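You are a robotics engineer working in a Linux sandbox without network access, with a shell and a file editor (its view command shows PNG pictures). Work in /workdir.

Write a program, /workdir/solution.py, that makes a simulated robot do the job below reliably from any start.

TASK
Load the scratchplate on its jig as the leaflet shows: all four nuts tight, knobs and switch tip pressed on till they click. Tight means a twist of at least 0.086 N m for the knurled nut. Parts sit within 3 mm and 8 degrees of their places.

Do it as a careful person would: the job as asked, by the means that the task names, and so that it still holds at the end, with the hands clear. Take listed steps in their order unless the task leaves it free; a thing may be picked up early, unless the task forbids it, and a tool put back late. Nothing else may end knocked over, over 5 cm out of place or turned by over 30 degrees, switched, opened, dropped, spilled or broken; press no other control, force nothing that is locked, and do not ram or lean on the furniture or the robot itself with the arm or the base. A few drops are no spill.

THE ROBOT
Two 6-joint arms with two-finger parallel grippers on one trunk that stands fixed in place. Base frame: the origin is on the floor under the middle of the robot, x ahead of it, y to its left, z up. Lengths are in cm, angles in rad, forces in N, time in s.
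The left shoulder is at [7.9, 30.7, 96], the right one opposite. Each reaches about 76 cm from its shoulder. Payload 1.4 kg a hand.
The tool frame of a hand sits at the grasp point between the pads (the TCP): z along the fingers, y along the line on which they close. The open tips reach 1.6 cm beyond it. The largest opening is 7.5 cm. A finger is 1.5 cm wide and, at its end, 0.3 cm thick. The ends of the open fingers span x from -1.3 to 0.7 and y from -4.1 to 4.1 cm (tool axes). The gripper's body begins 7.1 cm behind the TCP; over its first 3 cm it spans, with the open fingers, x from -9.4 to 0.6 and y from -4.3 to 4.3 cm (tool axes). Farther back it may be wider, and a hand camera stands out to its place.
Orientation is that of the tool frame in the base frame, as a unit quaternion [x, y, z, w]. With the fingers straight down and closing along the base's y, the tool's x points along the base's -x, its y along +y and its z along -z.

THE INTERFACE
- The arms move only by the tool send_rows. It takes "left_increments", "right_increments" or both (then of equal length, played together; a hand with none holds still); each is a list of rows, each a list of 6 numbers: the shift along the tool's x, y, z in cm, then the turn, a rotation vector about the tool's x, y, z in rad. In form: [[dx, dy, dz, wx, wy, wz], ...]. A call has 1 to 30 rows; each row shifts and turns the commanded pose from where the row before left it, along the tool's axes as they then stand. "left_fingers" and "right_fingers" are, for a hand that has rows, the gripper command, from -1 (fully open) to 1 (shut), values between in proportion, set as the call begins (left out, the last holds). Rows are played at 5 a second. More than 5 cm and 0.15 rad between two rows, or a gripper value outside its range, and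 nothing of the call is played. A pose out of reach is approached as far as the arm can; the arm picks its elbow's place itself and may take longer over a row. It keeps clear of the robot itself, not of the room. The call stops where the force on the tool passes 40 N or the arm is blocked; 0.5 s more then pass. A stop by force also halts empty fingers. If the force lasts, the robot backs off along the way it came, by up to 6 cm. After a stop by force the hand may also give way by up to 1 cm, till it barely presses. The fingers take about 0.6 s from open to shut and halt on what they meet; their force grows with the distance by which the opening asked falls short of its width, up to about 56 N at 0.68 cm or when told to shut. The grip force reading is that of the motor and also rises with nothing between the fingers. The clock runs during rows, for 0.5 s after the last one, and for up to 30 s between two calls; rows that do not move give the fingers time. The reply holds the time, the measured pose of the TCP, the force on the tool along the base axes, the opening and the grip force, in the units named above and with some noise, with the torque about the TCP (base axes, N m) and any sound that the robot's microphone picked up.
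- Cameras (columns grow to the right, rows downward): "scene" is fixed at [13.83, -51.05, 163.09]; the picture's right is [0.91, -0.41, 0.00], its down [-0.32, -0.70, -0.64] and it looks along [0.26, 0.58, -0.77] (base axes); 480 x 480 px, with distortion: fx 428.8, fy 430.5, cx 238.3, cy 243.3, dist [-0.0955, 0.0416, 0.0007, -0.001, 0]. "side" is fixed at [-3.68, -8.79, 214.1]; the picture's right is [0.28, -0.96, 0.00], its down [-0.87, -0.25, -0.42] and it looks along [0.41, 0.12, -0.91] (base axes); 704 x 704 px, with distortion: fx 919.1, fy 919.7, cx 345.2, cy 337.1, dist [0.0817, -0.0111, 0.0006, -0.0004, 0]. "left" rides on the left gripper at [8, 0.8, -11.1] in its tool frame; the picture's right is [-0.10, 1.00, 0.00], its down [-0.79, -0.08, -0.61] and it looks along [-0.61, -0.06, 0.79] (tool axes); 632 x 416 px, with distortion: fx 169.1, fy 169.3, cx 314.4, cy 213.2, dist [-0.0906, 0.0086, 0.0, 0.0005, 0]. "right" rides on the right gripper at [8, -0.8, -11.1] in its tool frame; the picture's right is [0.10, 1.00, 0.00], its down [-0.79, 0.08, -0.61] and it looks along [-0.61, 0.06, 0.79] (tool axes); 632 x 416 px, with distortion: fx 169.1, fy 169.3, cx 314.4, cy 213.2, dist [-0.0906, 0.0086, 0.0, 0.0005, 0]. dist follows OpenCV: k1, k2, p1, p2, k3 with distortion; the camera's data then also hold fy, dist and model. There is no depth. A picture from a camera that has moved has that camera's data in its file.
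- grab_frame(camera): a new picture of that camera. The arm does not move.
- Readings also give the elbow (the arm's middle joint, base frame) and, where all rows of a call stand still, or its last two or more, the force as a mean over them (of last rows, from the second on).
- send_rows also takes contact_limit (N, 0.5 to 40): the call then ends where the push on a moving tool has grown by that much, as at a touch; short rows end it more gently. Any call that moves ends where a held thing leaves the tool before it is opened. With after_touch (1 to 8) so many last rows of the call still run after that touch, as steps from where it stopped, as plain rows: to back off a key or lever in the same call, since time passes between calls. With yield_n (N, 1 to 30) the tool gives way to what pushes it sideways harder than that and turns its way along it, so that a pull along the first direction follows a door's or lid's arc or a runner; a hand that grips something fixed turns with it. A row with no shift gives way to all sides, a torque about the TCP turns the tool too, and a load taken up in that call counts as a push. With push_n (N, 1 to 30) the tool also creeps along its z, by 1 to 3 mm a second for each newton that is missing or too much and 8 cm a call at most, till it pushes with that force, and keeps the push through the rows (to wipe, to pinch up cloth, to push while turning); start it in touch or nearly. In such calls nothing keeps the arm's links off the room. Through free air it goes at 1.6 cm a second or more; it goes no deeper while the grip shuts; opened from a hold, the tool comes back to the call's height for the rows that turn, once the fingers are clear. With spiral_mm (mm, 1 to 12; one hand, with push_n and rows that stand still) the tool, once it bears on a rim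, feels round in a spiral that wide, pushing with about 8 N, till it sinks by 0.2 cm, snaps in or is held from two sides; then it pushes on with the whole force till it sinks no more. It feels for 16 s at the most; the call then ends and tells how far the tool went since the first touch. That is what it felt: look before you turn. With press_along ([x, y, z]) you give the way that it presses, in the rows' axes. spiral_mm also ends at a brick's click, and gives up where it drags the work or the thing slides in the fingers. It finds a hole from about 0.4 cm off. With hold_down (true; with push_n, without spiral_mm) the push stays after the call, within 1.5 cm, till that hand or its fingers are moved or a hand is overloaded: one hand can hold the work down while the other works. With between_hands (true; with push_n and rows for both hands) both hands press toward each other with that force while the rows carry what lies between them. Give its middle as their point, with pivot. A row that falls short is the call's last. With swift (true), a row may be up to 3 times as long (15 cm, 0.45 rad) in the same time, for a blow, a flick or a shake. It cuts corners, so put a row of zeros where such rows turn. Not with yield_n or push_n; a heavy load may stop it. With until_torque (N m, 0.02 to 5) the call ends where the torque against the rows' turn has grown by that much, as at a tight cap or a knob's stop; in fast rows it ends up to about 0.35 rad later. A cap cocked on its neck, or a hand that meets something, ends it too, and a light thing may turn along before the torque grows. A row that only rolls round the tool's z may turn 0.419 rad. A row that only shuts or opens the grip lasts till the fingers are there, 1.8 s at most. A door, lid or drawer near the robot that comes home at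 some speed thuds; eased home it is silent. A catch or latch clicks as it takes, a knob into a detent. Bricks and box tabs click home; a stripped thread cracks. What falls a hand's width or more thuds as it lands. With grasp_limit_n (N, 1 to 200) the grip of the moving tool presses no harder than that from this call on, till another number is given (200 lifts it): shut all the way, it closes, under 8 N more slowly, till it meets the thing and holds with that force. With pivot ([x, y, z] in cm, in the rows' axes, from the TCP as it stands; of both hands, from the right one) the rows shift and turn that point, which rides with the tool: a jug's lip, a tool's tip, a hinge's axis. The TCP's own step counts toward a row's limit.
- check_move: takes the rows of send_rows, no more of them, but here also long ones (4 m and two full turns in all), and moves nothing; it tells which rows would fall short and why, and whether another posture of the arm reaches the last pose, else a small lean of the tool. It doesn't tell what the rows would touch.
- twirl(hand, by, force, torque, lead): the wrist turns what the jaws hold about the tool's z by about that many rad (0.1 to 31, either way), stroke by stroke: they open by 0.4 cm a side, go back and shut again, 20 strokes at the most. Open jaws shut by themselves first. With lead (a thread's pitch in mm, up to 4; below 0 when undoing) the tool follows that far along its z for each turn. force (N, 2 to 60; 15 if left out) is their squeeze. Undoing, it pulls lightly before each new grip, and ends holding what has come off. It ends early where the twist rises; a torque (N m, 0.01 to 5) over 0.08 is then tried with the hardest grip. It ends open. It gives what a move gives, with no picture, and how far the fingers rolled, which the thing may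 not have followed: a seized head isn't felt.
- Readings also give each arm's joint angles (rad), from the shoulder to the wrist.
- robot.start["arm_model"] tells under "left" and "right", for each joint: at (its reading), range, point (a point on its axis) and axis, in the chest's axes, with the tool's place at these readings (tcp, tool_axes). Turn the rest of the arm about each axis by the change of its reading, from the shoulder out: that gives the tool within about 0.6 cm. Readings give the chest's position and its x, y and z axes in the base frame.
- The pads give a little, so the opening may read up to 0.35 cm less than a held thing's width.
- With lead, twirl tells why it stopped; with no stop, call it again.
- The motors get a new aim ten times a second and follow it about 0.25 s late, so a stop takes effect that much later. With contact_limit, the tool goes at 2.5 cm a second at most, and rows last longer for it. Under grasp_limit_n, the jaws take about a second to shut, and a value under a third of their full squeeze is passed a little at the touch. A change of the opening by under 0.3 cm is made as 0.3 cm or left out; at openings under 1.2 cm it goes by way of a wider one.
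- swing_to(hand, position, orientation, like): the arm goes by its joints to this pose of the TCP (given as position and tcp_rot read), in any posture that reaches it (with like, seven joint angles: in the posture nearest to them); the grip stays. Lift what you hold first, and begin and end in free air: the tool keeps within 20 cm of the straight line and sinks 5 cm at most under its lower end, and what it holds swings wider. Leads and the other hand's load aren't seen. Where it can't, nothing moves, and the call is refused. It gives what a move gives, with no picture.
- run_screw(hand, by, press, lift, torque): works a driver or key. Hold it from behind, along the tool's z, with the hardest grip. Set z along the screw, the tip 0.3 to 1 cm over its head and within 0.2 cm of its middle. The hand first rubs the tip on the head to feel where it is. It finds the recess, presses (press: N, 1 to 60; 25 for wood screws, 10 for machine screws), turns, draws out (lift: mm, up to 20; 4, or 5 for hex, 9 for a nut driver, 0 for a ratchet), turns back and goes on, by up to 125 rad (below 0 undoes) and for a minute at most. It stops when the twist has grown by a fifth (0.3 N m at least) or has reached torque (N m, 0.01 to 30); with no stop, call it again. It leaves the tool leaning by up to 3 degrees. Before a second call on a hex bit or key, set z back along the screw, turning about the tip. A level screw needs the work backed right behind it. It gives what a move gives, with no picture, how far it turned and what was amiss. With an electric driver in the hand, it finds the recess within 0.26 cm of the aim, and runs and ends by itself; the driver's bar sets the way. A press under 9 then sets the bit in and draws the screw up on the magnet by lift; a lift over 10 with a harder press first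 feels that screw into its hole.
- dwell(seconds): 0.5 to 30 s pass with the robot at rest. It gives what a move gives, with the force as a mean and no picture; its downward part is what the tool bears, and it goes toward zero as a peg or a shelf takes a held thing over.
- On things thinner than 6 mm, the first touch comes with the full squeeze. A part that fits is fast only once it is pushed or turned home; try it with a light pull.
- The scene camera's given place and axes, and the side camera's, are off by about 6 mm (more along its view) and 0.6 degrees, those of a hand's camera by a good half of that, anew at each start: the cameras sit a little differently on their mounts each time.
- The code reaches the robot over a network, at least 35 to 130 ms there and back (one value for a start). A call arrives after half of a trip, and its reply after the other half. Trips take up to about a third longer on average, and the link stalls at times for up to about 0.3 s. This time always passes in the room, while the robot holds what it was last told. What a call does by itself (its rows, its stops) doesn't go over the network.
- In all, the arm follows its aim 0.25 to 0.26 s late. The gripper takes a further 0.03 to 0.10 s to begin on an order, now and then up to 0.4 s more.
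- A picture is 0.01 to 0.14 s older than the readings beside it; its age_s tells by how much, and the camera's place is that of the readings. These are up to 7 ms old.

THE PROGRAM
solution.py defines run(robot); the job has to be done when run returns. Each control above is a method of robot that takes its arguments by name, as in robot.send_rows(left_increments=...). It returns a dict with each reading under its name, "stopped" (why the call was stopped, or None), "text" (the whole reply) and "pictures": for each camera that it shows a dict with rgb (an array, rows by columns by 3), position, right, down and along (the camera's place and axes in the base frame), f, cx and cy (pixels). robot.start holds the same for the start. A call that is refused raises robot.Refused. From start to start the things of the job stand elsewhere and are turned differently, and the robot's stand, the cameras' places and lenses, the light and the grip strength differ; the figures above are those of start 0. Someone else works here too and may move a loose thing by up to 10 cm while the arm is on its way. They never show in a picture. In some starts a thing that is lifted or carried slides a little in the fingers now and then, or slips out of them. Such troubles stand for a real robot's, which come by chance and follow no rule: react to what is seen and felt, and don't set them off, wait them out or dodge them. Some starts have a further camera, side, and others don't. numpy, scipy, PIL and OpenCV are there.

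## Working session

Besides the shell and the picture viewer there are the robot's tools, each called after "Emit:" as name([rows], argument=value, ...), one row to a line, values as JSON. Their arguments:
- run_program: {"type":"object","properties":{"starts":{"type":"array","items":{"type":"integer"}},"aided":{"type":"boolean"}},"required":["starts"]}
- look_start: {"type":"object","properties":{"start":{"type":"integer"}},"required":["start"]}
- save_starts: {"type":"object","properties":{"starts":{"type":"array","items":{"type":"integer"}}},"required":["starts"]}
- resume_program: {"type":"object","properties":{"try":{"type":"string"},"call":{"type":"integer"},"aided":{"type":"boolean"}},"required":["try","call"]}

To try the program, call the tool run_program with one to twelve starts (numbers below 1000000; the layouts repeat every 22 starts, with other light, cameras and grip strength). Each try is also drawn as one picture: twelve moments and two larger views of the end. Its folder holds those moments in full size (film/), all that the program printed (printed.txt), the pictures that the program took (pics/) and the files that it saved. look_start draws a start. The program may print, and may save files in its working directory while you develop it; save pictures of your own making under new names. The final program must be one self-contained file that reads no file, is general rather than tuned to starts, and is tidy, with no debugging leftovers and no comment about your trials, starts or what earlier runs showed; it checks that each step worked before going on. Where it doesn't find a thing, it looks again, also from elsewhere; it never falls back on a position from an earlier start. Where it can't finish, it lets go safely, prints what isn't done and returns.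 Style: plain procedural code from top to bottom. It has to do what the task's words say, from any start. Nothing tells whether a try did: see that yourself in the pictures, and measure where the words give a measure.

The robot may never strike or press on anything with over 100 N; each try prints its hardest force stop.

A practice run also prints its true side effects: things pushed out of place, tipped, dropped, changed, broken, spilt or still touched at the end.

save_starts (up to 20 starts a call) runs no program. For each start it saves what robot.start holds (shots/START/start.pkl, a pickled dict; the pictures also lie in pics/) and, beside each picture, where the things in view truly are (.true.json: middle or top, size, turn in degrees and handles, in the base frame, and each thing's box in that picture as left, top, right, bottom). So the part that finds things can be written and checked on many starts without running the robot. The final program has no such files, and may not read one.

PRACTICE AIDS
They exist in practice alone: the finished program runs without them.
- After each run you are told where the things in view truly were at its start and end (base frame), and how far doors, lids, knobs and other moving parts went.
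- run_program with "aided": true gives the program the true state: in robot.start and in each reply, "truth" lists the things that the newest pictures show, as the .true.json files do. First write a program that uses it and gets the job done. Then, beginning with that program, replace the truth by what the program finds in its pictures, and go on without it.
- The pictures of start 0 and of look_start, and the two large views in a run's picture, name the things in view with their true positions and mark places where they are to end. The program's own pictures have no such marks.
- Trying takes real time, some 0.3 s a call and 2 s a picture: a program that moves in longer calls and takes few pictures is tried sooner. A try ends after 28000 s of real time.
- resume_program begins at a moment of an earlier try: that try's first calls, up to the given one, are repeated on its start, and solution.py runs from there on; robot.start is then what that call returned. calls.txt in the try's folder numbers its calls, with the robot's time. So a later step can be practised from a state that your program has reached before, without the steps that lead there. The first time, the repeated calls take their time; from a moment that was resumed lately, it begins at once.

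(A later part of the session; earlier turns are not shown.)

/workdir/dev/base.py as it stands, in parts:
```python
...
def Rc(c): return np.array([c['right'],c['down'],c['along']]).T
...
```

Emit:
run_program(starts=[0,13,16,3], aided=true)

```text
start 0: the program ran to its end; ended at 94 s after 100 calls; force stops 0; side effects: none; picture: runs/004_start0/film.png
truly, at the start (base frame, cm): single-coil pickup middle [38.9, 47.7, 75.0], turned -37.0 degrees; pickup cap middle [41.1, 28.5, 74.9], turned -99.0 degrees; single-coil pickup middle [42.5, 39.0, 75.0], turned -104.0 degrees; pickup cap middle [39.8, 21.6, 74.9], turned 75.0 degrees; single-coil pickup middle [42.1, 33.4, 75.0], turned -90.0 degrees; pickup cap middle [49.3, 24.5, 74.9], turned 7.0 degrees; toggle switch middle [54.9, 17.8, 76.5], turned -1.0 degrees; potentiometer middle [45.4, 5.1, 75.8], turned 20.0 degrees; potentiometer middle [45.3, -3.5, 75.8], turned 79.0 degrees; output jack middle [48.1, 12.9, 75.5], turned 170.0 degrees; tortoiseshell scratchplate middle [59.8, 1.2, 75.3], turned -90.0 degrees; knurled nut middle [39.1, 13.6, 75.5], turned -90.0 degrees; knurled nut middle [39.1, 9.8, 75.5], turned -90.0 degrees; knurled nut middle [39.1, 6.0, 75.5], turned -90.0 degrees; knurled nut middle [39.1, 2.2, 75.5], turned -90.0 degrees; dome knob middle [43.5, -8.3, 74.9], turned -59.0 degrees
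truly, at the end (base frame, cm): single-coil pickup middle [38.9, 47.7, 75.0], turned -37.0 degrees; pickup cap middle [41.1, 28.5, 74.9], turned -99.0 degrees; single-coil pickup middle [42.5, 39.0, 75.0], turned -104.0 degrees; pickup cap middle [39.8, 21.6, 74.9], turned 75.0 degrees; single-coil pickup middle [42.1, 33.4, 75.0], turned -90.0 degrees; pickup cap middle [49.3, 24.5, 74.9], turned 7.0 degrees; toggle switch middle [54.9, 17.8, 76.5], turned -1.0 degrees; potentiometer middle [45.4, 5.1, 75.8], turned 20.0 degrees; potentiometer middle [45.3, -3.5, 75.8], turned 79.0 degrees; output jack middle [48.1, 12.9, 75.5], turned 170.0 degrees; tortoiseshell scratchplate middle [59.8, 1.2, 75.3], turned -90.0 degrees; knurled nut middle [39.1, 13.6, 75.5], turned -90.0 degrees; knurled nut middle [39.1, 9.8, 75.5], turned -90.0 degrees; knurled nut middle [39.1, 6.0, 75.5], turned -90.0 degrees; knurled nut middle [39.1, 2.2, 75.5], turned -90.0 degrees; dome knob middle [43.5, -8.3, 74.9], turned -59.0 degrees
-0.3]
1 -0.05 [54.75 29.85 81.98] [-0.15  -0.1   -0.02  -0.222  0.047 -0.057] [1.8, -0.1, -1.2]
1 -0.05 [54.75 29.84 81.99] [-0.15  -0.06  -0.01  -0.222  0.047 -0.057] [1.2, 0.5, -1.7]
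2 0.05 [54.84 29.79 82.07] [-0.06  -0.11   0.02  -0.222 -0.064 -0.057] [-1.7, 0.1, -1.2]
2 0.05 [54.84 29.78 82.07] [-0.06  -0.12  -0.03  -0.222 -0.064 -0.057] [-0.6, 0.5, 0.0]
2 0.05 [54.84 29.78 82.07] [-0.06  -0.12  -0.08  -0.222 -0.064 -0.057] [-2.8, 1.5, -0.6]
2 0.05 [54.84 29.85 82.1 ] [-0.06  -0.05  -0.1   -0.139 -0.064  0.083] [1.4, 0.6, -0.9]
2 -0.05 [54.84 29.85 82.1 ] [-0.06  -0.05  -0.05  -0.139 -0.064  0.083] [2.2, 0.2, -1.6]
2 -0.05 [54.84 29.82 82.08] [-0.06  -0.08  -0.02  -0.139 -0.064  0.083] [-1.6, 0.3, 1.2]
2 -0.05 [54.86 29.8  82.09] [-0.04  -0.1    0.04  -0.222 -0.064 -0.057] [-0.6, -0.2, 1.4]
2 -0.05 [54.86 29.8  82.09] [-0.04  -0.1    0.09  -0.222 -0.064 -0.057] [-0.3, -0.1, 1.5]
2 -0.05 [54.85 29.8  82.09] [-0.05  -0.1    0.14  -0.222 -0.064 -0.057] [-0.9, 0.1, 0.6]
2 -0.05 [54.85 29.8  82.08] [-0.05  -0.1    0.18  -0.222 -0.064 -0.057] [-0.7, -0.2, 1.1]
press 79 [58.8  21.76 79.13] [-0.2   -0.24   0.13  -0.194 -0.064 -0.168] [-1.1, 0.2, 0.9] [-0.01, 0.0, -0.05] [0.168 0.902 1.318 0.428 1.648 0.147] [-0.162  0.911  1.306  0.43   0.077  0.143]
press 78.5 [58.84 21.83 78.66] [-0.16  -0.17   0.16  -0.111 -0.064 -0.028] [0.2, -0.4, 1.8] [-0.05, 0.01, 0.0] [0.166 0.911 1.321 0.415 1.648 0.147] [-0.162  0.92   1.312  0.416  0.077  0.143]
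press 78 [58.87 21.85 78.22] [-0.13  -0.15   0.22  -0.111  0.047 -0.028] [-1.7, 0.0, 3.0] [0.01, 0.05, 0.01] [0.164 0.922 1.321 0.405 1.648 0.147] [-0.162  0.928  1.316  0.403  0.077  0.143]
press 77.5 [58.85 21.86 78.08] [-0.15  -0.14   0.58  -0.111  0.047 -0.028] [-3.1, 0.3, 8.6] [-0.01, 0.06, -0.01] [0.164 0.923 1.323 0.403 1.648 0.147] [-0.162  0.938  1.32   0.389  0.077  0.143]
press 77 [58.83 21.87 77.96] [-0.17  -0.13   0.96  -0.139  0.158  0.083] [-3.7, 0.5, 15.5] [0.0, 0.04, -0.02] [0.164 0.925 1.325 0.4   1.649 0.147] [-0.162  0.947  1.324  0.376  0.077  0.143]
press 76.5 [58.81 21.9  77.81] [-0.19  -0.1    1.31  -0.139  0.158  0.083] [-5.4, -0.5, 22.5] [0.03, 0.02, 0.06] [0.164 0.927 1.326 0.396 1.649 0.147] [-0.162  0.957  1.328  0.363  0.077  0.143]
press 76 [58.79 21.9  77.65] [-0.21  -0.1    1.65  -0.028  0.27   0.111] [-13.2, 1.5, 28.5] [-0.02, 0.0, 0.01] [0.164 0.93  1.325 0.396 1.649 0.147] [-0.162  0.966  1.331  0.35   0.077  0.143]
[-0.2   -0.07  -0.11  -0.222 -0.064 -0.057]
real 167.82271814346313 93.9

start 13: the program ran to its end; ended at 101 s after 102 calls; force stops 3, the hardest at 40 N; side effects: none; picture: runs/004_start13/film.png
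truly, at the start (base frame, cm): single-coil pickup middle [52.6, 36.7, 75.0], turned 174.0 degrees; pickup cap middle [43.4, 37.0, 74.9], turned -143.0 degrees; single-coil pickup middle [50.4, 12.3, 75.0], turned -89.0 degrees; pickup cap middle [49.8, 28.4, 74.9], turned 91.0 degrees; single-coil pickup middle [47.5, 22.1, 75.0], turned 60.0 degrees; pickup cap middle [41.9, 11.0, 74.9], turned -24.0 degrees; toggle switch middle [50.3, 3.9, 76.5], turned 32.0 degrees; potentiometer middle [40.0, 2.9, 75.8], turned 4.0 degrees; potentiometer middle [51.5, -8.7, 75.8], turned 7.0 degrees; output jack middle [54.1, -20.0, 75.5], turned -134.0 degrees; tortoiseshell scratchplate middle [66.6, -7.7, 75.3], turned -88.0 degrees; knurled nut middle [44.1, 3.6, 75.5], turned -90.0 degrees; knurled nut middle [44.1, -0.2, 75.5], turned -90.0 degrees; knurled nut middle [44.1, -4.0, 75.5], turned -90.0 degrees; knurled nut middle [44.1, -7.8, 75.5], turned -90.0 degrees; dome knob middle [39.7, -9.5, 74.9], turned -79.0 degrees
truly, at the end (base frame, cm): single-coil pickup middle [52.6, 36.7, 75.0], turned 174.0 degrees; pickup cap middle [43.4, 37.0, 74.9], turned -143.0 degrees; single-coil pickup middle [50.4, 12.3, 75.0], turned -89.0 degrees; pickup cap middle [49.8, 28.4, 74.9], turned 91.0 degrees; single-coil pickup middle [47.5, 22.1, 75.0], turned 60.0 degrees; pickup cap middle [41.9, 11.0, 74.9], turned -24.0 degrees; toggle switch middle [50.3, 3.9, 76.5], turned 32.0 degrees; potentiometer middle [40.0, 2.9, 75.8], turned 4.0 degrees; potentiometer middle [51.5, -8.7, 75.8], turned 7.0 degrees; output jack middle [54.1, -20.0, 75.5], turned -134.0 degrees; tortoiseshell scratchplate middle [66.6, -7.7, 75.3], turned -88.0 degrees; knurled nut middle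 [44.1, 3.6, 75.5], turned -90.0 degrees; knurled nut middle [44.1, -0.2, 75.5], turned -90.0 degrees; knurled nut middle [44.1, -4.0, 75.5], turned -90.0 degrees; knurled nut middle [44.1, -7.8, 75.5], turned -90.0 degrees; dome knob middle [39.7, -9.5, 74.9], turned -79.0 degrees
: the force on the tool passed its limit at 40 N (the readings are from after the stop); the commanded pose is now the measured one ['stops so far: 1, the hardest at 40 N', 'stopped in row 3 (left hand): the force on the tool passed its limit at 40 N (the readings are from after the stop); the commanded pose is now the measured one']
press 78.5 [59.3  22.61 79.38] [0. 0. 0. 0. 0. 0.] [6.7, -1.8, -0.4] [0.11, 0.11, 0.03] [0.321 1.368 0.398 0.876 1.758 0.267] None
!! stopped in row 3 (left hand): the force on the tool passed its limit at 40 N (the readings are from after the stop); the commanded pose is now the measured one ['stops so far: 2, the hardest at 40 N', 'stopped in row 3 (left hand): the force on the tool passed its limit at 40 N (the readings are from after the stop); the commanded pose is now the measured one']
press 78 [59.31 22.17 78.92] [0. 0. 0. 0. 0. 0.] [-1.5, 1.0, -2.9] [-0.04, 0.13, 0.02] [0.323 1.382 0.389 0.869 1.737 0.272] None
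!! stopped in row 3 (left hand): the force on the tool passed its limit at 40 N (the readings are from after the stop); the commanded pose is now the measured one ['stops so far: 3, the hardest at 40 N', 'stopped in row 3 (left hand): the force on the tool passed its limit at 40 N (the readings are from after the stop); the commanded pose is now the measured one']
press 77.5 [59.32 22.28 78.74] [0. 0. 0. 0. 0. 0.] [-2.0, 1.3, -4.5] [-0.03, 0.1, 0.0] [0.325 1.384 0.393 0.866 1.751 0.272] None
press 77 [59.44 22.17 78.68] [ 0.44   0.17   1.68   0.361 -1.732 -0.026] [-6.5, 1.8, 14.7] [0.09, 0.06, 0.0] [0.321 1.389 0.384 0.862 1.735 0.276] [-0.322  1.451  0.315  0.897  0.152  0.285]
press 76.5 [59.33 22.23 78.55] [ 0.33   0.23   2.05   0.39  -1.481 -0.137] [-0.9, -0.6, 19.0] [0.08, 0.31, -0.03] [0.321 1.381 0.405 0.855 1.735 0.276] [-0.322  1.445  0.348  0.871  0.152  0.285]
press 76 [59.23 22.2  78.36] [ 0.23   0.2    2.36   0.64  -1.259 -0.191] [-3.9, 1.1, 25.3] [0.04, 0.3, 0.01] [0.323 1.381 0.412 0.852 1.737 0.276] [-0.322  1.444  0.37   0.85   0.152  0.285]
press 75.5 [59.19 22.23 78.14] [ 0.19   0.23   2.64   0.723 -1.148 -0.052] [-3.9, 1.1, 27.9] [0.1, 0.34, -0.03] [0.323 1.389 0.4   0.857 1.74  0.276] [-0.322  1.445  0.387  0.832  0.152  0.285]
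press 75 [58.99 22.39 77.71] [-0.01   0.39   2.71   1.084 -0.536 -0.078] [-4.2, -1.1, 30.7] [0.09, 0.38, 0.02] [0.321 1.384 0.426 0.848 1.74  0.274] [-0.322  1.449  0.399  0.815  0.152  0.285]
[-0.27   0.38   0.15   0.472  0.409  0.002]
real 177.92925381660461 101.2

start 16: the program ran to its end; ended at 92 s after 99 calls; force stops 0; side effects: none; picture: runs/004_start16/film.png
truly, at the start (base frame, cm): single-coil pickup middle [39.7, 42.2, 75.0], turned -39.0 degrees; pickup cap middle [32.0, 39.7, 74.9], turned 7.0 degrees; single-coil pickup middle [39.4, 34.0, 75.0], turned -89.0 degrees; pickup cap middle [39.1, 18.2, 74.9], turned -91.0 degrees; single-coil pickup middle [34.7, 24.9, 75.0], turned -83.0 degrees; pickup cap middle [37.1, 14.7, 74.9], turned -89.0 degrees; toggle switch middle [30.7, 20.2, 76.5], turned -28.0 degrees; potentiometer middle [41.8, 5.5, 75.8], turned -79.0 degrees; potentiometer middle [43.4, -8.2, 75.8], turned 179.0 degrees; output jack middle [41.1, -14.6, 75.5], turned 118.0 degrees; tortoiseshell scratchplate middle [57.5, -2.9, 75.3], turned -92.0 degrees; knurled nut middle [34.1, 8.6, 75.5], turned -90.0 degrees; knurled nut middle [34.1, 4.8, 75.5], turned -90.0 degrees; knurled nut middle [34.1, 1.0, 75.5], turned -90.0 degrees; knurled nut middle [34.1, -2.8, 75.5], turned -90.0 degrees; dome knob middle [42.3, 23.1, 74.9], turned 1.0 degrees
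truly, at the end (base frame, cm): single-coil pickup middle [39.7, 42.2, 75.0], turned -39.0 degrees; pickup cap middle [32.0, 39.7, 74.9], turned 7.0 degrees; single-coil pickup middle [39.4, 34.0, 75.0], turned -89.0 degrees; pickup cap middle [39.1, 18.2, 74.9], turned -91.0 degrees; single-coil pickup middle [34.7, 24.9, 75.0], turned -83.0 degrees; pickup cap middle [37.1, 14.7, 74.9], turned -89.0 degrees; toggle switch middle [30.7, 20.2, 76.5], turned -28.0 degrees; potentiometer middle [41.8, 5.5, 75.8], turned -79.0 degrees; potentiometer middle [43.4, -8.2, 75.8], turned 179.0 degrees; output jack middle [41.1, -14.6, 75.5], turned 118.0 degrees; tortoiseshell scratchplate middle [57.5, -2.9, 75.3], turned -92.0 degrees; knurled nut middle [34.1, 8.6, 75.5], turned -90.0 degrees; knurled nut middle [34.1, 4.8, 75.5], turned -90.0 degrees; knurled nut middle [34.1, 1.0, 75.5], turned -90.0 degrees; knurled nut middle [34.1, -2.8, 75.5], turned -90.0 degrees; dome knob middle [42.3, 23.1, 74.9], turned 1.0 degrees
8  0.222] [1.4, 0.6, -0.3]
1 -0.05 [54.91 30.16 81.94] [ 0.01   0.11  -0.06  -0.057  0.298  0.222] [0.3, -0.4, 0.2]
1 -0.05 [54.9  30.08 81.94] [-0.     0.08  -0.06  -0.028  0.298  0.111] [-0.8, 0.3, -0.1]
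1 -0.05 [54.89 30.02 81.93] [-0.01  0.07 -0.07  0.    0.27  0.  ] [-1.2, 0.9, -0.1]
1 -0.05 [54.89 30.02 81.93] [-0.01  0.12 -0.07  0.    0.27  0.  ] [-1.2, 0.0, -0.3]
2 0.05 [54.92 29.93 81.97] [ 0.02   0.03  -0.08  -0.111  0.158 -0.028] [0.6, 1.0, -0.7]
2 0.05 [54.92 29.93 81.98] [ 0.02   0.03  -0.12  -0.111  0.158 -0.028] [-0.6, 0.9, -1.0]
2 0.05 [54.92 29.95 81.99] [ 0.02   0.05  -0.16  -0.111  0.158 -0.028] [-0.5, -0.4, -1.3]
2 0.05 [54.93 29.97 82.13] [ 0.03   0.07  -0.07  -0.111  0.158 -0.028] [-0.5, -0.3, -2.2]
2 -0.05 [54.84 29.97 82.05] [-0.06  0.07 -0.1   0.    0.27  0.  ] [-4.1, -0.2, -0.1]
2 -0.05 [54.88 29.96 82.09] [-0.02   0.06  -0.01  -0.111  0.158 -0.028] [0.8, -0.8, 0.4]
2 -0.05 [54.88 29.97 82.06] [-0.02   0.07   0.01  -0.111  0.158 -0.028] [0.4, 0.5, 1.0]
2 -0.05 [54.88 29.97 82.05] [-0.02   0.07   0.05  -0.111  0.158 -0.028] [-0.3, -0.1, 1.0]
2 -0.05 [54.89 29.98 82.04] [-0.01   0.08   0.09  -0.111  0.158 -0.028] [0.4, -0.7, 0.9]
2 -0.05 [54.89 30.01 81.95] [-0.01   0.11   0.05  -0.111  0.158 -0.028] [0.0, 0.1, 1.0]
press 79 [59.01 22.06 79.05] [ 0.01   0.06   0.05  -0.194  0.27  -0.168] [-2.3, 1.1, 1.1] [0.03, 0.03, -0.01] [0.284 0.775 1.555 0.332 1.702 0.25 ] [-0.288  0.776  1.558  0.325  0.137  0.254]
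press 78.5 [58.97 22.06 78.56] [-0.03   0.06   0.06  -0.194  0.27  -0.168] [0.4, 0.7, 0.6] [-0.02, 0.02, -0.01] [0.286 0.784 1.562 0.316 1.702 0.251] [-0.288  0.785  1.563  0.311  0.137  0.254]
press 78 [58.91 22.07 78.25] [-0.09   0.07   0.25  -0.194  0.27  -0.168] [-4.4, 1.7, 5.0] [-0.09, -0.02, -0.03] [0.284 0.789 1.566 0.307 1.702 0.251] [-0.288  0.796  1.567  0.297  0.137  0.254]
press 77.5 [58.89 22.1  78.12] [-0.11   0.1    0.62  -0.083  0.298 -0.139] [-8.1, 2.4, 14.1] [-0.08, 0.03, -0.03] [0.284 0.792 1.566 0.305 1.702 0.251] [-0.288  0.806  1.571  0.282  0.137  0.254]
press 77 [58.86 22.08 78.  ] [-0.14   0.08   1.    -0.054  0.409 -0.25 ] [-5.8, 1.7, 21.0] [-0.07, 0.12, -0.03] [0.286 0.794 1.567 0.305 1.702 0.251] [-0.288  0.816  1.574  0.268  0.137  0.254]
press 76.5 [58.81 22.06 77.85] [-0.19   0.06   1.35  -0.054  0.52  -0.25 ] [-12.4, 3.6, 28.3] [-0.17, 0.07, -0.01] [0.286 0.798 1.567 0.304 1.702 0.251] [-0.288  0.827  1.577  0.254  0.137  0.254]
[ 0.02   0.15  -0.03  -0.194  0.158 -0.168]
real 163.86636972427368 92.4

start 3: the program ran to its end; ended at 92 s after 99 calls; force stops 0; side effects: none; picture: runs/004_start3/film.png
truly, at the start (base frame, cm): single-coil pickup middle [37.1, 36.4, 75.0], turned -79.0 degrees; pickup cap middle [31.3, 14.0, 74.9], turned 174.0 degrees; single-coil pickup middle [35.6, 31.3, 75.0], turned -87.0 degrees; pickup cap middle [37.3, 14.0, 74.9], turned -90.0 degrees; single-coil pickup middle [39.7, 26.7, 75.0], turned -89.0 degrees; pickup cap middle [34.6, 21.6, 74.9], turned 108.0 degrees; toggle switch middle [44.4, 33.7, 76.5], turned -103.0 degrees; potentiometer middle [41.0, -11.8, 75.8], turned 18.0 degrees; potentiometer middle [39.3, 3.6, 75.8], turned 166.0 degrees; output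 jack middle [40.9, 9.4, 75.5], turned -63.0 degrees; tortoiseshell scratchplate middle [54.8, -8.8, 75.3], turned -90.0 degrees; knurled nut middle [34.1, 3.6, 75.5], turned -90.0 degrees; knurled nut middle [34.1, -0.2, 75.5], turned -90.0 degrees; knurled nut middle [34.1, -4.0, 75.5], turned -90.0 degrees; knurled nut middle [34.1, -7.8, 75.5], turned -90.0 degrees; dome knob middle [33.1, -18.6, 74.9], turned -99.0 degrees
truly, at the end (base frame, cm): single-coil pickup middle [37.1, 36.4, 75.0], turned -79.0 degrees; pickup cap middle [31.3, 14.0, 74.9], turned 174.0 degrees; single-coil pickup middle [35.6, 31.3, 75.0], turned -87.0 degrees; pickup cap middle [37.3, 14.0, 74.9], turned -90.0 degrees; single-coil pickup middle [39.7, 26.7, 75.0], turned -89.0 degrees; pickup cap middle [34.6, 21.6, 74.9], turned 108.0 degrees; toggle switch middle [44.4, 33.7, 76.5], turned -103.0 degrees; potentiometer middle [41.0, -11.8, 75.8], turned 18.0 degrees; potentiometer middle [39.3, 3.6, 75.8], turned 166.0 degrees; output jack middle [40.9, 9.4, 75.5], turned -63.0 degrees; tortoiseshell scratchplate middle [54.8, -8.8, 75.3], turned -90.0 degrees; knurled nut middle [34.1, 3.6, 75.5], turned -90.0 degrees; knurled nut middle [34.1, -0.2, 75.5], turned -90.0 degrees; knurled nut middle [34.1, -4.0, 75.5], turned -90.0 degrees; knurled nut middle [34.1, -7.8, 75.5], turned -90.0 degrees; dome knob middle [33.1, -18.6, 74.9], turned -99.0 degrees
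4, 0.5, -1.1]
1 -0.05 [54.85 30.02 81.94] [-0.05  -0.03  -0.06   0.305  0.047  0.196] [-1.6, 0.3, 0.6]
1 -0.05 [54.86 30.02 81.94] [-0.04   0.02  -0.06   0.305  0.047  0.196] [-1.1, 0.6, -0.3]
1 -0.05 [54.86 30.02 81.94] [-0.04   0.07  -0.06   0.305  0.047  0.196] [-1.0, 0.8, -0.5]
1 -0.05 [54.83 29.96 81.93] [-0.07   0.06  -0.07   0.305  0.047  0.196] [-1.8, 1.3, -0.1]
2 0.05 [54.87 29.89 82.  ] [-0.03  -0.01  -0.05   0.194 -0.064  0.168] [-1.5, 0.5, -0.7]
2 0.05 [54.87 29.89 82.  ] [-0.03  -0.01  -0.1    0.194 -0.064  0.168] [-1.4, -0.1, 0.0]
2 0.05 [54.87 29.88 82.  ] [-0.03  -0.02  -0.15   0.194 -0.064  0.168] [-0.8, 0.8, -0.6]
2 0.05 [54.86 29.87 82.04] [-0.04  -0.03  -0.16   0.194 -0.064  0.168] [2.1, -0.7, -1.3]
2 -0.05 [54.86 29.86 82.04] [-0.04  -0.04  -0.11   0.194 -0.064  0.168] [1.7, 0.2, -1.6]
2 -0.05 [54.86 29.86 82.04] [-0.04  -0.04  -0.06   0.194 -0.064  0.168] [2.1, -0.5, -1.2]
2 -0.05 [54.91 29.83 82.07] [ 0.01  -0.07   0.02   0.194 -0.175  0.168] [-2.6, 0.7, 0.9]
2 -0.05 [54.83 29.86 81.99] [-0.07  -0.04  -0.01   0.194 -0.064  0.168] [4.1, -0.7, -0.3]
2 -0.05 [54.82 29.87 81.97] [-0.08  -0.03   0.02   0.194  0.047  0.168] [0.7, 0.2, 0.3]
2 -0.05 [54.74 29.86 81.84] [-0.16  -0.04  -0.06   0.194  0.047  0.168] [-6.9, 1.9, 1.8]
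press 79 [58.98 21.94 79.07] [-0.02  -0.06   0.07  -0.028 -0.064  0.111] [-0.1, -0.4, 2.1] [-0.02, -0.01, -0.05] [0.391 0.834 1.442 0.396 1.756 0.347] [-0.389  0.836  1.443  0.394  0.183  0.345]
press 78.5 [58.96 21.95 78.64] [-0.04  -0.05   0.14  -0.028  0.047  0.111] [-0.3, -0.3, 2.2] [-0.01, 0.07, -0.02] [0.391 0.843 1.445 0.386 1.756 0.347] [-0.389  0.845  1.448  0.38   0.183  0.345]
press 78 [58.95 21.95 78.52] [-0.05  -0.05   0.52   0.111  0.047  0.028] [-0.4, -0.8, 9.9] [-0.05, 0.09, 0.0] [0.391 0.845 1.447 0.382 1.756 0.347] [-0.389  0.855  1.453  0.366  0.183  0.345]
press 77.5 [58.94 22.   78.36] [-0.06   0.     0.86   0.305  0.158  0.196] [-8.9, 2.8, 17.0] [-0.07, 0.08, 0.0] [0.391 0.848 1.447 0.382 1.758 0.347] [-0.389  0.865  1.457  0.352  0.183  0.345]
press 77 [58.94 22.09 78.27] [-0.06   0.09   1.27   0.305  0.158  0.196] [-6.4, 1.9, 22.6] [0.01, 0.24, 0.01] [0.389 0.85  1.447 0.38  1.759 0.346] [-0.389  0.875  1.46   0.339  0.183  0.345]
press 76.5 [58.89 22.13 78.04] [-0.11   0.13   1.54   0.527  0.27   0.253] [-8.5, 2.1, 30.2] [0.03, 0.33, -0.03] [0.391 0.855 1.45  0.377 1.761 0.346] [-0.389  0.885  1.463  0.325  0.183  0.345]
[ 0.15  -0.18   0.02  -0.028 -0.064  0.111]
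real 164.8573501110077 92.3
```

```bash
cd /workdir; ls runs; tail -qn1 runs/00[4-9]*/printed.txt; cat runs/*_start13/printed.txt
```

```text
003_start0
004_start0
004_start13
004_start16
004_start3
real 167.82271814346313 93.9
real 177.92925381660461 101.2
real 163.86636972427368 92.4
real 164.8573501110077 92.3
pose [51.922 18.251 87.594] [ 0.655  0.325 -0.   ] [ 0.028 -0.011  0.126 -0.361 -0.213 -0.38 ] [-4.2, 0.6, -0.5] 7.5
pose [50.315 21.786 82.005] [-0.269  0.49   0.   ] [-0.065  0.094 -0.185  0.369  0.235  0.322] [3.1, -0.2, -0.6] 5.6
pose [55.323  5.411 87.766] [-0.536  0.676  0.   ] [ 0.097  0.029  0.084  0.011 -0.024  0.248] [-3.9, 1.1, -0.5] 3.81
pose [47.722 14.075 91.167] [0.751 0.336 0.   ] [ 0.068  0.075 -0.097  0.114  0.03  -0.298] [-0.5, -0.4, -2.0] 1.9
pose [48.781 26.374 82.445] [0.175 0.087 0.   ] [ 0.199  0.096 -0.055 -0.197 -0.24   0.275] [-5.1, 0.8, -0.4] 0.4
pose [63.378 20.764 91.298] [ 0.305  0.581 -0.   ] [ 0.152 -0.054  0.102 -0.367 -0.351 -0.464] [-11.3, 3.3, -2.5] 7.5
pose [58.159 17.519 91.047] [-0.668  0.599  0.   ] [ 0.061  0.001 -0.107 -0.199  0.067  0.178] [1.1, 0.1, -0.7] 5.6
pose [57.421 19.774 86.791] [ 0.461  0.666 -0.   ] [ 0.079  0.006 -0.011 -0.285 -0.056 -0.079] [-5.6, 2.2, -0.7] 3.81
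pose [49.952 12.806 85.902] [ 0.397  0.476 -0.   ] [ 0.028  0.144 -0.172  0.108 -0.046 -0.154] [-1.9, 1.3, -0.6] 1.9
pose [58.467 28.362 82.294] [0.574 0.455 0.   ] [ 0.043  0.028  0.036 -0.146 -0.369  0.097] [3.5, 0.0, 1.5] 0.4
pose [60.115 20.333 87.462] [0.017 0.424 0.   ] [ 0.145  0.047 -0.012  0.009 -0.208  0.108] [-12.0, 2.5, -1.6] 7.49
pose [54.013  4.249 90.268] [ 0.409  0.635 -0.   ] [-0.033  0.011  0.122 -0.24  -0.158 -0.438] [-4.6, 3.7, -1.4] 5.58
pose [64.455 13.321 82.217] [-0.174  0.653 -0.   ] [ 0.045  0.049  0.043 -0.01  -0.205  0.295] [-4.9, 1.9, 1.5] 3.79
pose [47.571 14.406 83.266] [ 0.293 -0.017 -0.   ] [ 0.009  0.144 -0.126  0.341  0.231 -0.132] [6.0, -1.1, -0.2] 1.89
pose [62.326 27.567 86.687] [0.198 0.419 0.   ] [-0.026 -0.087 -0.137 -0.222 -0.12   0.202] [-8.0, 1.8, -1.6] 0.37
pose [58.92  21.514 90.632] [0.622 0.432 0.   ] [ 0.06  -0.084 -0.142 -0.195 -0.18  -0.276] [4.7, -1.4, 0.8] 7.47
pose [47.675 26.023 91.442] [-0.729  0.055  0.   ] [ 0.065  0.007 -0.122 -0.009  0.066  0.04 ] [-3.8, -0.5, -0.9] 5.66
pose [48.865 14.01  82.766] [ 0.663  0.487 -0.   ] [-0.005 -0.02   0.024 -0.213 -0.21  -0.093] [3.1, -1.2, 0.7] 3.78
pose [54.808 19.693 85.392] [0.174 0.238 0.   ] [ 0.062  0.077 -0.082 -0.03  -0.194  0.055] [-9.4, 1.7, -1.2] 1.87
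pose [52.787 14.326 82.316] [-0.063  0.691  0.   ] [-0.117 -0.016 -0.076 -0.229  0.286 -0.145] [5.7, -2.0, -1.9] 0.35
pose [47.83  14.64  86.469] [ 0.777 -0.003 -0.   ] [ 0.01   0.07   0.001  0.144 -0.209 -0.19 ] [-3.1, 0.3, -0.7] 7.46
pose [54.006 27.369 88.794] [0.761 0.075 0.   ] [ 0.024  0.031 -0.034 -0.183 -0.115 -0.001] [-9.4, 0.4, -0.9] 5.66
pose [56.634  4.534 91.926] [-0.765  0.647 -0.   ] [-0.024  0.116  0.074 -0.184 -0.056  0.308] [-3.6, 2.7, 1.0] 3.76
pose [53.1    6.079 84.112] [-0.097  0.496  0.   ] [ 0.13   0.041  0.048 -0.072 -0.114 -0.278] [2.2, -1.4, 0.4] 1.86
pose [51.013 21.056 89.694] [0.507 0.726 0.   ] [-0.073  0.104 -0.164 -0.017  0.204 -0.405] [2.0, -0.6, -0.1] 0.34
pose [54.6   15.111 89.126] [-0.484  0.311  0.   ] [ 0.03   0.109  0.034 -0.074 -0.294  0.119] [-9.7, 3.4, -1.8] 7.49
at [ 0.09   0.04   0.04  -0.028 -0.314  0.111]
rest [ 0.12   0.04   0.07  -0.028 -0.314  0.111]
0 0.05 [55.18 30.05 82.05] [ 0.13   0.05   0.05  -0.028 -0.175  0.111] [-7.6, 1.3, 0.0]
0 0.05 [55.19 30.05 82.06] [ 0.09   0.05   0.06  -0.028 -0.203  0.111] [-4.0, 1.0, 0.1]
0 0.05 [55.23 30.06 82.  ] [ 0.08   0.06   0.    -0.028 -0.175  0.111] [-9.3, 2.0, 0.6]
0 0.05 [55.26 30.04 82.02] [ 0.06   0.04   0.02  -0.028 -0.203  0.111] [-5.0, 0.6, 0.3]
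0 -0.05 [55.26 30.04 82.02] [ 0.11   0.04   0.02  -0.028 -0.203  0.111] [-4.2, 0.2, -1.3]
0 -0.05 [55.13 30.06 81.9 ] [ 0.03   0.06  -0.1    0.083 -0.064  0.139] [2.1, -0.9, 0.7]
0 -0.05 [55.12 30.07 81.89] [ 0.07   0.07  -0.11   0.083 -0.064  0.139] [3.2, -0.2, 0.4]
0 -0.05 [55.01 30.05 81.79] [ 0.01   0.05  -0.21   0.111  0.158  0.028] [4.5, -1.6, -0.8]
0 -0.05 [54.94 30.09 81.83] [-0.01   0.09  -0.17   0.111  0.27   0.028] [4.5, -0.9, 0.4]
0 -0.05 [54.94 30.09 81.83] [ 0.04   0.09  -0.17   0.083  0.27   0.139] [5.0, -0.2, -1.4]
1 0.05 [54.86 30.11 81.8 ] [-0.04   0.06  -0.2    0.083  0.27   0.139] [5.6, -1.9, -0.3]
1 0.05 [54.86 30.12 81.8 ] [-0.04   0.02  -0.2    0.083  0.27   0.139] [4.7, -2.0, -1.1]
1 0.05 [54.84 30.23 81.72] [-0.06   0.08  -0.28   0.194  0.409  0.168] [4.7, -1.7, -0.2]
1 0.05 [54.83 30.23 81.72] [-0.07   0.03  -0.28   0.194  0.409  0.168] [5.4, -1.7, -1.4]
1 -0.05 [54.83 30.23 81.72] [-0.07   0.08  -0.28   0.194  0.409  0.168] [4.7, -1.2, -1.0]
1 -0.05 [54.83 30.23 81.72] [-0.07   0.13  -0.28   0.194  0.409  0.168] [4.4, -0.9, -1.2]
1 -0.05 [54.91 30.11 81.8 ] [ 0.01   0.06  -0.2    0.111  0.158  0.028] [-1.3, -0.2, -1.4]
1 -0.05 [54.92 30.08 81.81] [ 0.02   0.08  -0.19   0.111  0.158  0.028] [-1.4, -0.2, -0.9]
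1 -0.05 [54.98 30.05 81.86] [ 0.08   0.1   -0.14   0.111  0.047  0.028] [-1.6, 1.0, -0.3]
1 -0.05 [54.95 29.96 81.84] [ 0.05   0.06  -0.16   0.139  0.047 -0.083] [0.6, -0.4, 0.6]
2 0.05 [54.96 29.99 81.87] [ 0.06   0.09  -0.18   0.139  0.047 -0.083] [2.3, 0.1, 0.0]
2 0.05 [54.96 29.99 81.87] [ 0.06   0.09  -0.23   0.139  0.047 -0.083] [2.7, -0.7, -0.6]
2 0.05 [54.96 29.99 81.87] [ 0.06   0.09  -0.28   0.139  0.047 -0.083] [2.6, 0.2, -0.2]
2 0.05 [54.97 29.97 82.06] [ 0.07   0.07  -0.14   0.139  0.047 -0.083] [5.4, -1.5, -0.5]
2 -0.05 [54.96 29.98 82.03] [ 0.06   0.08  -0.12   0.139  0.047 -0.083] [3.5, -0.9, -0.3]
2 -0.05 [54.94 29.93 82.01] [ 0.04   0.03  -0.09   0.139  0.047 -0.083] [5.6, -1.3, -0.3]
2 -0.05 [54.88 29.96 81.92] [-0.02   0.06  -0.13   0.139  0.158 -0.083] [2.6, -0.4, -0.4]
2 -0.05 [54.87 29.94 81.9 ] [-0.03   0.04  -0.1    0.139  0.158 -0.083] [-0.2, 0.6, 0.8]
2 -0.05 [54.87 29.94 81.9 ] [-0.03   0.04  -0.05   0.139  0.158 -0.083] [-0.9, 0.0, 0.1]
2 -0.05 [54.91 29.92 81.87] [ 0.01   0.02  -0.03   0.139  0.047 -0.083] [0.7, -0.1, 0.0]
press 79 [60.55 21.8  81.81] [ 1.55  -0.2    2.81  -0.917 -5.069 -0.116] [-5.1, 1.2, 25.6] [0.11, 0.41, -0.07] [0.321 1.368 0.321 0.883 1.733 0.276] None
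!! stopped in row 3 (left hand): the force on the tool passed its limit at 40 N (the readings are from after the stop); the commanded pose is now the measured one ['stops so far: 1, the hardest at 40 N', 'stopped in row 3 (left hand): the force on the tool passed its limit at 40 N (the readings are from after the stop); the commanded pose is now the measured one']
press 78.5 [59.3  22.61 79.38] [0. 0. 0. 0. 0. 0.] [6.7, -1.8, -0.4] [0.11, 0.11, 0.03] [0.321 1.368 0.398 0.876 1.758 0.267] None
!! stopped in row 3 (left hand): the force on the tool passed its limit at 40 N (the readings are from after the stop); the commanded pose is now the measured one ['stops so far: 2, the hardest at 40 N', 'stopped in row 3 (left hand): the force on the tool passed its limit at 40 N (the readings are from after the stop); the commanded pose is now the measured one']
press 78 [59.31 22.17 78.92] [0. 0. 0. 0. 0. 0.] [-1.5, 1.0, -2.9] [-0.04, 0.13, 0.02] [0.323 1.382 0.389 0.869 1.737 0.272] None
!! stopped in row 3 (left hand): the force on the tool passed its limit at 40 N (the readings are from after the stop); the commanded pose is now the measured one ['stops so far: 3, the hardest at 40 N', 'stopped in row 3 (left hand): the force on the tool passed its limit at 40 N (the readings are from after the stop); the commanded pose is now the measured one']
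press 77.5 [59.32 22.28 78.74] [0. 0. 0. 0. 0. 0.] [-2.0, 1.3, -4.5] [-0.03, 0.1, 0.0] [0.325 1.384 0.393 0.866 1.751 0.272] None
press 77 [59.44 22.17 78.68] [ 0.44   0.17   1.68   0.361 -1.732 -0.026] [-6.5, 1.8, 14.7] [0.09, 0.06, 0.0] [0.321 1.389 0.384 0.862 1.735 0.276] [-0.322  1.451  0.315  0.897  0.152  0.285]
press 76.5 [59.33 22.23 78.55] [ 0.33   0.23   2.05   0.39  -1.481 -0.137] [-0.9, -0.6, 19.0] [0.08, 0.31, -0.03] [0.321 1.381 0.405 0.855 1.735 0.276] [-0.322  1.445  0.348  0.871  0.152  0.285]
press 76 [59.23 22.2  78.36] [ 0.23   0.2    2.36   0.64  -1.259 -0.191] [-3.9, 1.1, 25.3] [0.04, 0.3, 0.01] [0.323 1.381 0.412 0.852 1.737 0.276] [-0.322  1.444  0.37   0.85   0.152  0.285]
press 75.5 [59.19 22.23 78.14] [ 0.19   0.23   2.64   0.723 -1.148 -0.052] [-3.9, 1.1, 27.9] [0.1, 0.34, -0.03] [0.323 1.389 0.4   0.857 1.74  0.276] [-0.322  1.445  0.387  0.832  0.152  0.285]
press 75 [58.99 22.39 77.71] [-0.01   0.39   2.71   1.084 -0.536 -0.078] [-4.2, -1.1, 30.7] [0.09, 0.38, 0.02] [0.321 1.384 0.426 0.848 1.74  0.274] [-0.322  1.449  0.399  0.815  0.152  0.285]
[-0.27   0.38   0.15   0.472  0.409  0.002]
real 177.92925381660461 101.2
```

```bash
cd /workdir; cat >> dev/base.py <<'E'

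np.set_printoptions(precision=3,suppress=True,linewidth=170)
rad=np.radians
def proj(c,Q):
    d=c['dist']; z=np.maximum(Q[...,2],1e-3); x=Q[...,0]/z;y=Q[...,1]/z;r=np.minimum(x*x+y*y,12);k=1+d[0]*r+d[1]*r*r
    return np.stack([(x*k+2*d[2]*x*y+d[3]*(r+2*x*x))*c['f']+c['cx'],(y*k+d[2]*(r+2*y*y)+2*d[3]*x*y)*c['fy']+c['cy']],-1)
def TT(R,p):
    T=np.eye(4);T[:3,:3]=R;T[:3,3]=p;return T
def inv(T): return TT(T[:3,:3].T,-T[:3,:3].T@T[:3,3])
def app(T,P): return np.asarray(P)@T[:3,:3].T+T[:3,3]
def expo(x): return TT(Rot.from_rotvec(x[3:6]).as_matrix(),x[:3])
def logo(T): return np.r_[T[:3,3],Rot.from_matrix(T[:3,:3]).as_rotvec()]
def camT(c):
    U,_,V=np.linalg.svd(Rc(c)); return TT(U@V,c['position'])
def rectify(c,Tcj,x0,x1,y0,y1,z,s,img=None):
    xs=np.arange(x1,x0,-1/s);ys=np.arange(y1,y0,-1/s)
    X,Y=np.meshgrid(xs,ys,indexing='ij');P=np.stack([X,Y,np.full_like(X,z)],-1)
    uv=proj(c,app(Tcj,P)).astype('f4')
    return cv2.remap(c['rgb'] if img is None else img,uv[...,0],uv[...,1],cv2.INTER_CUBIC)
def sheet(ims,n,path='v/a.png'):
    H=max(i.shape[0] for i in ims);W=max(i.shape[1] for i in ims)
    ims=[np.pad(i,((0,H-i.shape[0]),(0,W-i.shape[1]),(0,0))) for i in ims]
    while len(ims)%n: ims.append(np.zeros_like(ims[0]))
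    cv2.imwrite(path,np.vstack([np.hstack(ims[i:i+n]) for i in range(0,len(ims),n)])[:,:,::-1].astype(np.uint8))
def pics(run):
    return [e for e in pickle.load(open(f'runs/{run}/log.pkl','rb')) if e[0]=='pic']
E
cat > dev/t1.py <<'E'
from dev.base import *
L=pics('004_start0')
sheet([e[2]['rgb'] for e in L[:12]],3)
# camera in tool frame per readings
for e in L[:3]:
    r=e[3];Tt=TT(Rot.from_quat(r['left_tcp_rot']).as_matrix(),r['left_position'])
    print(inv(Tt)@camT(e[2]),e[2]['position'],e[2]['right'],e[2]['age_s'])
for s in range(0,22,5):
    r=pickle.load(open(f'shots/{s}/start.pkl','rb'))
    for h in('left','right'):
        c=r['pictures'][h];Tt=TT(Rot.from_quat(r[h+'_tcp_rot']).as_matrix(),r[h+'_position'])
        print(h,logo(inv(Tt)@camT(c)),c['f'],c['fy'],c['cx'],c['cy'],c['dist'])
E
python3 -m dev.t1
```

```text
[[ -0.096  -0.787  -0.609   8.035]
 [  0.995  -0.075  -0.06    0.72 ]
 [  0.002  -0.612   0.791 -11.057]
 [  0.      0.      0.      1.   ]] [30.4  33.18 92.56] [-0.371  0.927  0.05 ] 0.034
[[ -0.097  -0.787  -0.61    8.003]
 [  0.995  -0.075  -0.061   0.768]
 [  0.002  -0.613   0.79  -11.045]
 [  0.      0.      0.      1.   ]] [43.29 30.37 93.51] [0.124 0.991 0.042] 0.045
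[[ -0.096  -0.788  -0.609   8.041]
 [  0.995  -0.076  -0.06    0.74 ]
 [  0.001  -0.612   0.791 -11.056]
 [  0.      0.      0.      1.   ]] [33.65 15.08 91.81] [-0.217  0.974  0.066] 0.032
left [  7.996   0.745 -11.096  -0.494  -0.55    1.602] 169.1 169.3 314.4 213.2 [-0.091  0.009  0.     0.001  0.   ]
right [  8.085  -0.689 -11.062  -0.531  -0.486   1.416] 169.1 169.3 314.4 213.2 [-0.091  0.009  0.     0.001  0.   ]
left [  8.113   0.823 -11.043  -0.497  -0.545   1.601] 169.1 169.3 314.4 213.2 [-0.091  0.009  0.     0.001  0.   ]
right [  7.992  -0.846 -11.067  -0.534  -0.481   1.415] 169.1 169.3 314.4 213.2 [-0.091  0.009  0.     0.001  0.   ]
left [  8.025   0.792 -11.071  -0.499  -0.549   1.599] 169.1 169.3 314.4 213.2 [-0.091  0.009  0.     0.001  0.   ]
right [  8.105  -0.785 -11.066  -0.536  -0.484   1.413] 169.1 169.3 314.4 213.2 [-0.091  0.009  0.     0.001  0.   ]
left [  8.081   0.801 -11.061  -0.497  -0.543   1.602] 169.1 169.3 314.4 213.2 [-0.091  0.009  0.     0.001  0.   ]
right [  7.992  -0.812 -11.05   -0.534  -0.482   1.416] 169.1 169.3 314.4 213.2 [-0.091  0.009  0.     0.001  0.   ]
left [  8.089   0.776 -11.075  -0.497  -0.549   1.6  ] 169.1 169.3 314.4 213.2 [-0.091  0.009  0.     0.001  0.   ]
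right [  7.987  -0.783 -11.063  -0.534  -0.486   1.414] 169.1 169.3 314.4 213.2 [-0.091  0.009  0.     0.001  0.   ]
```

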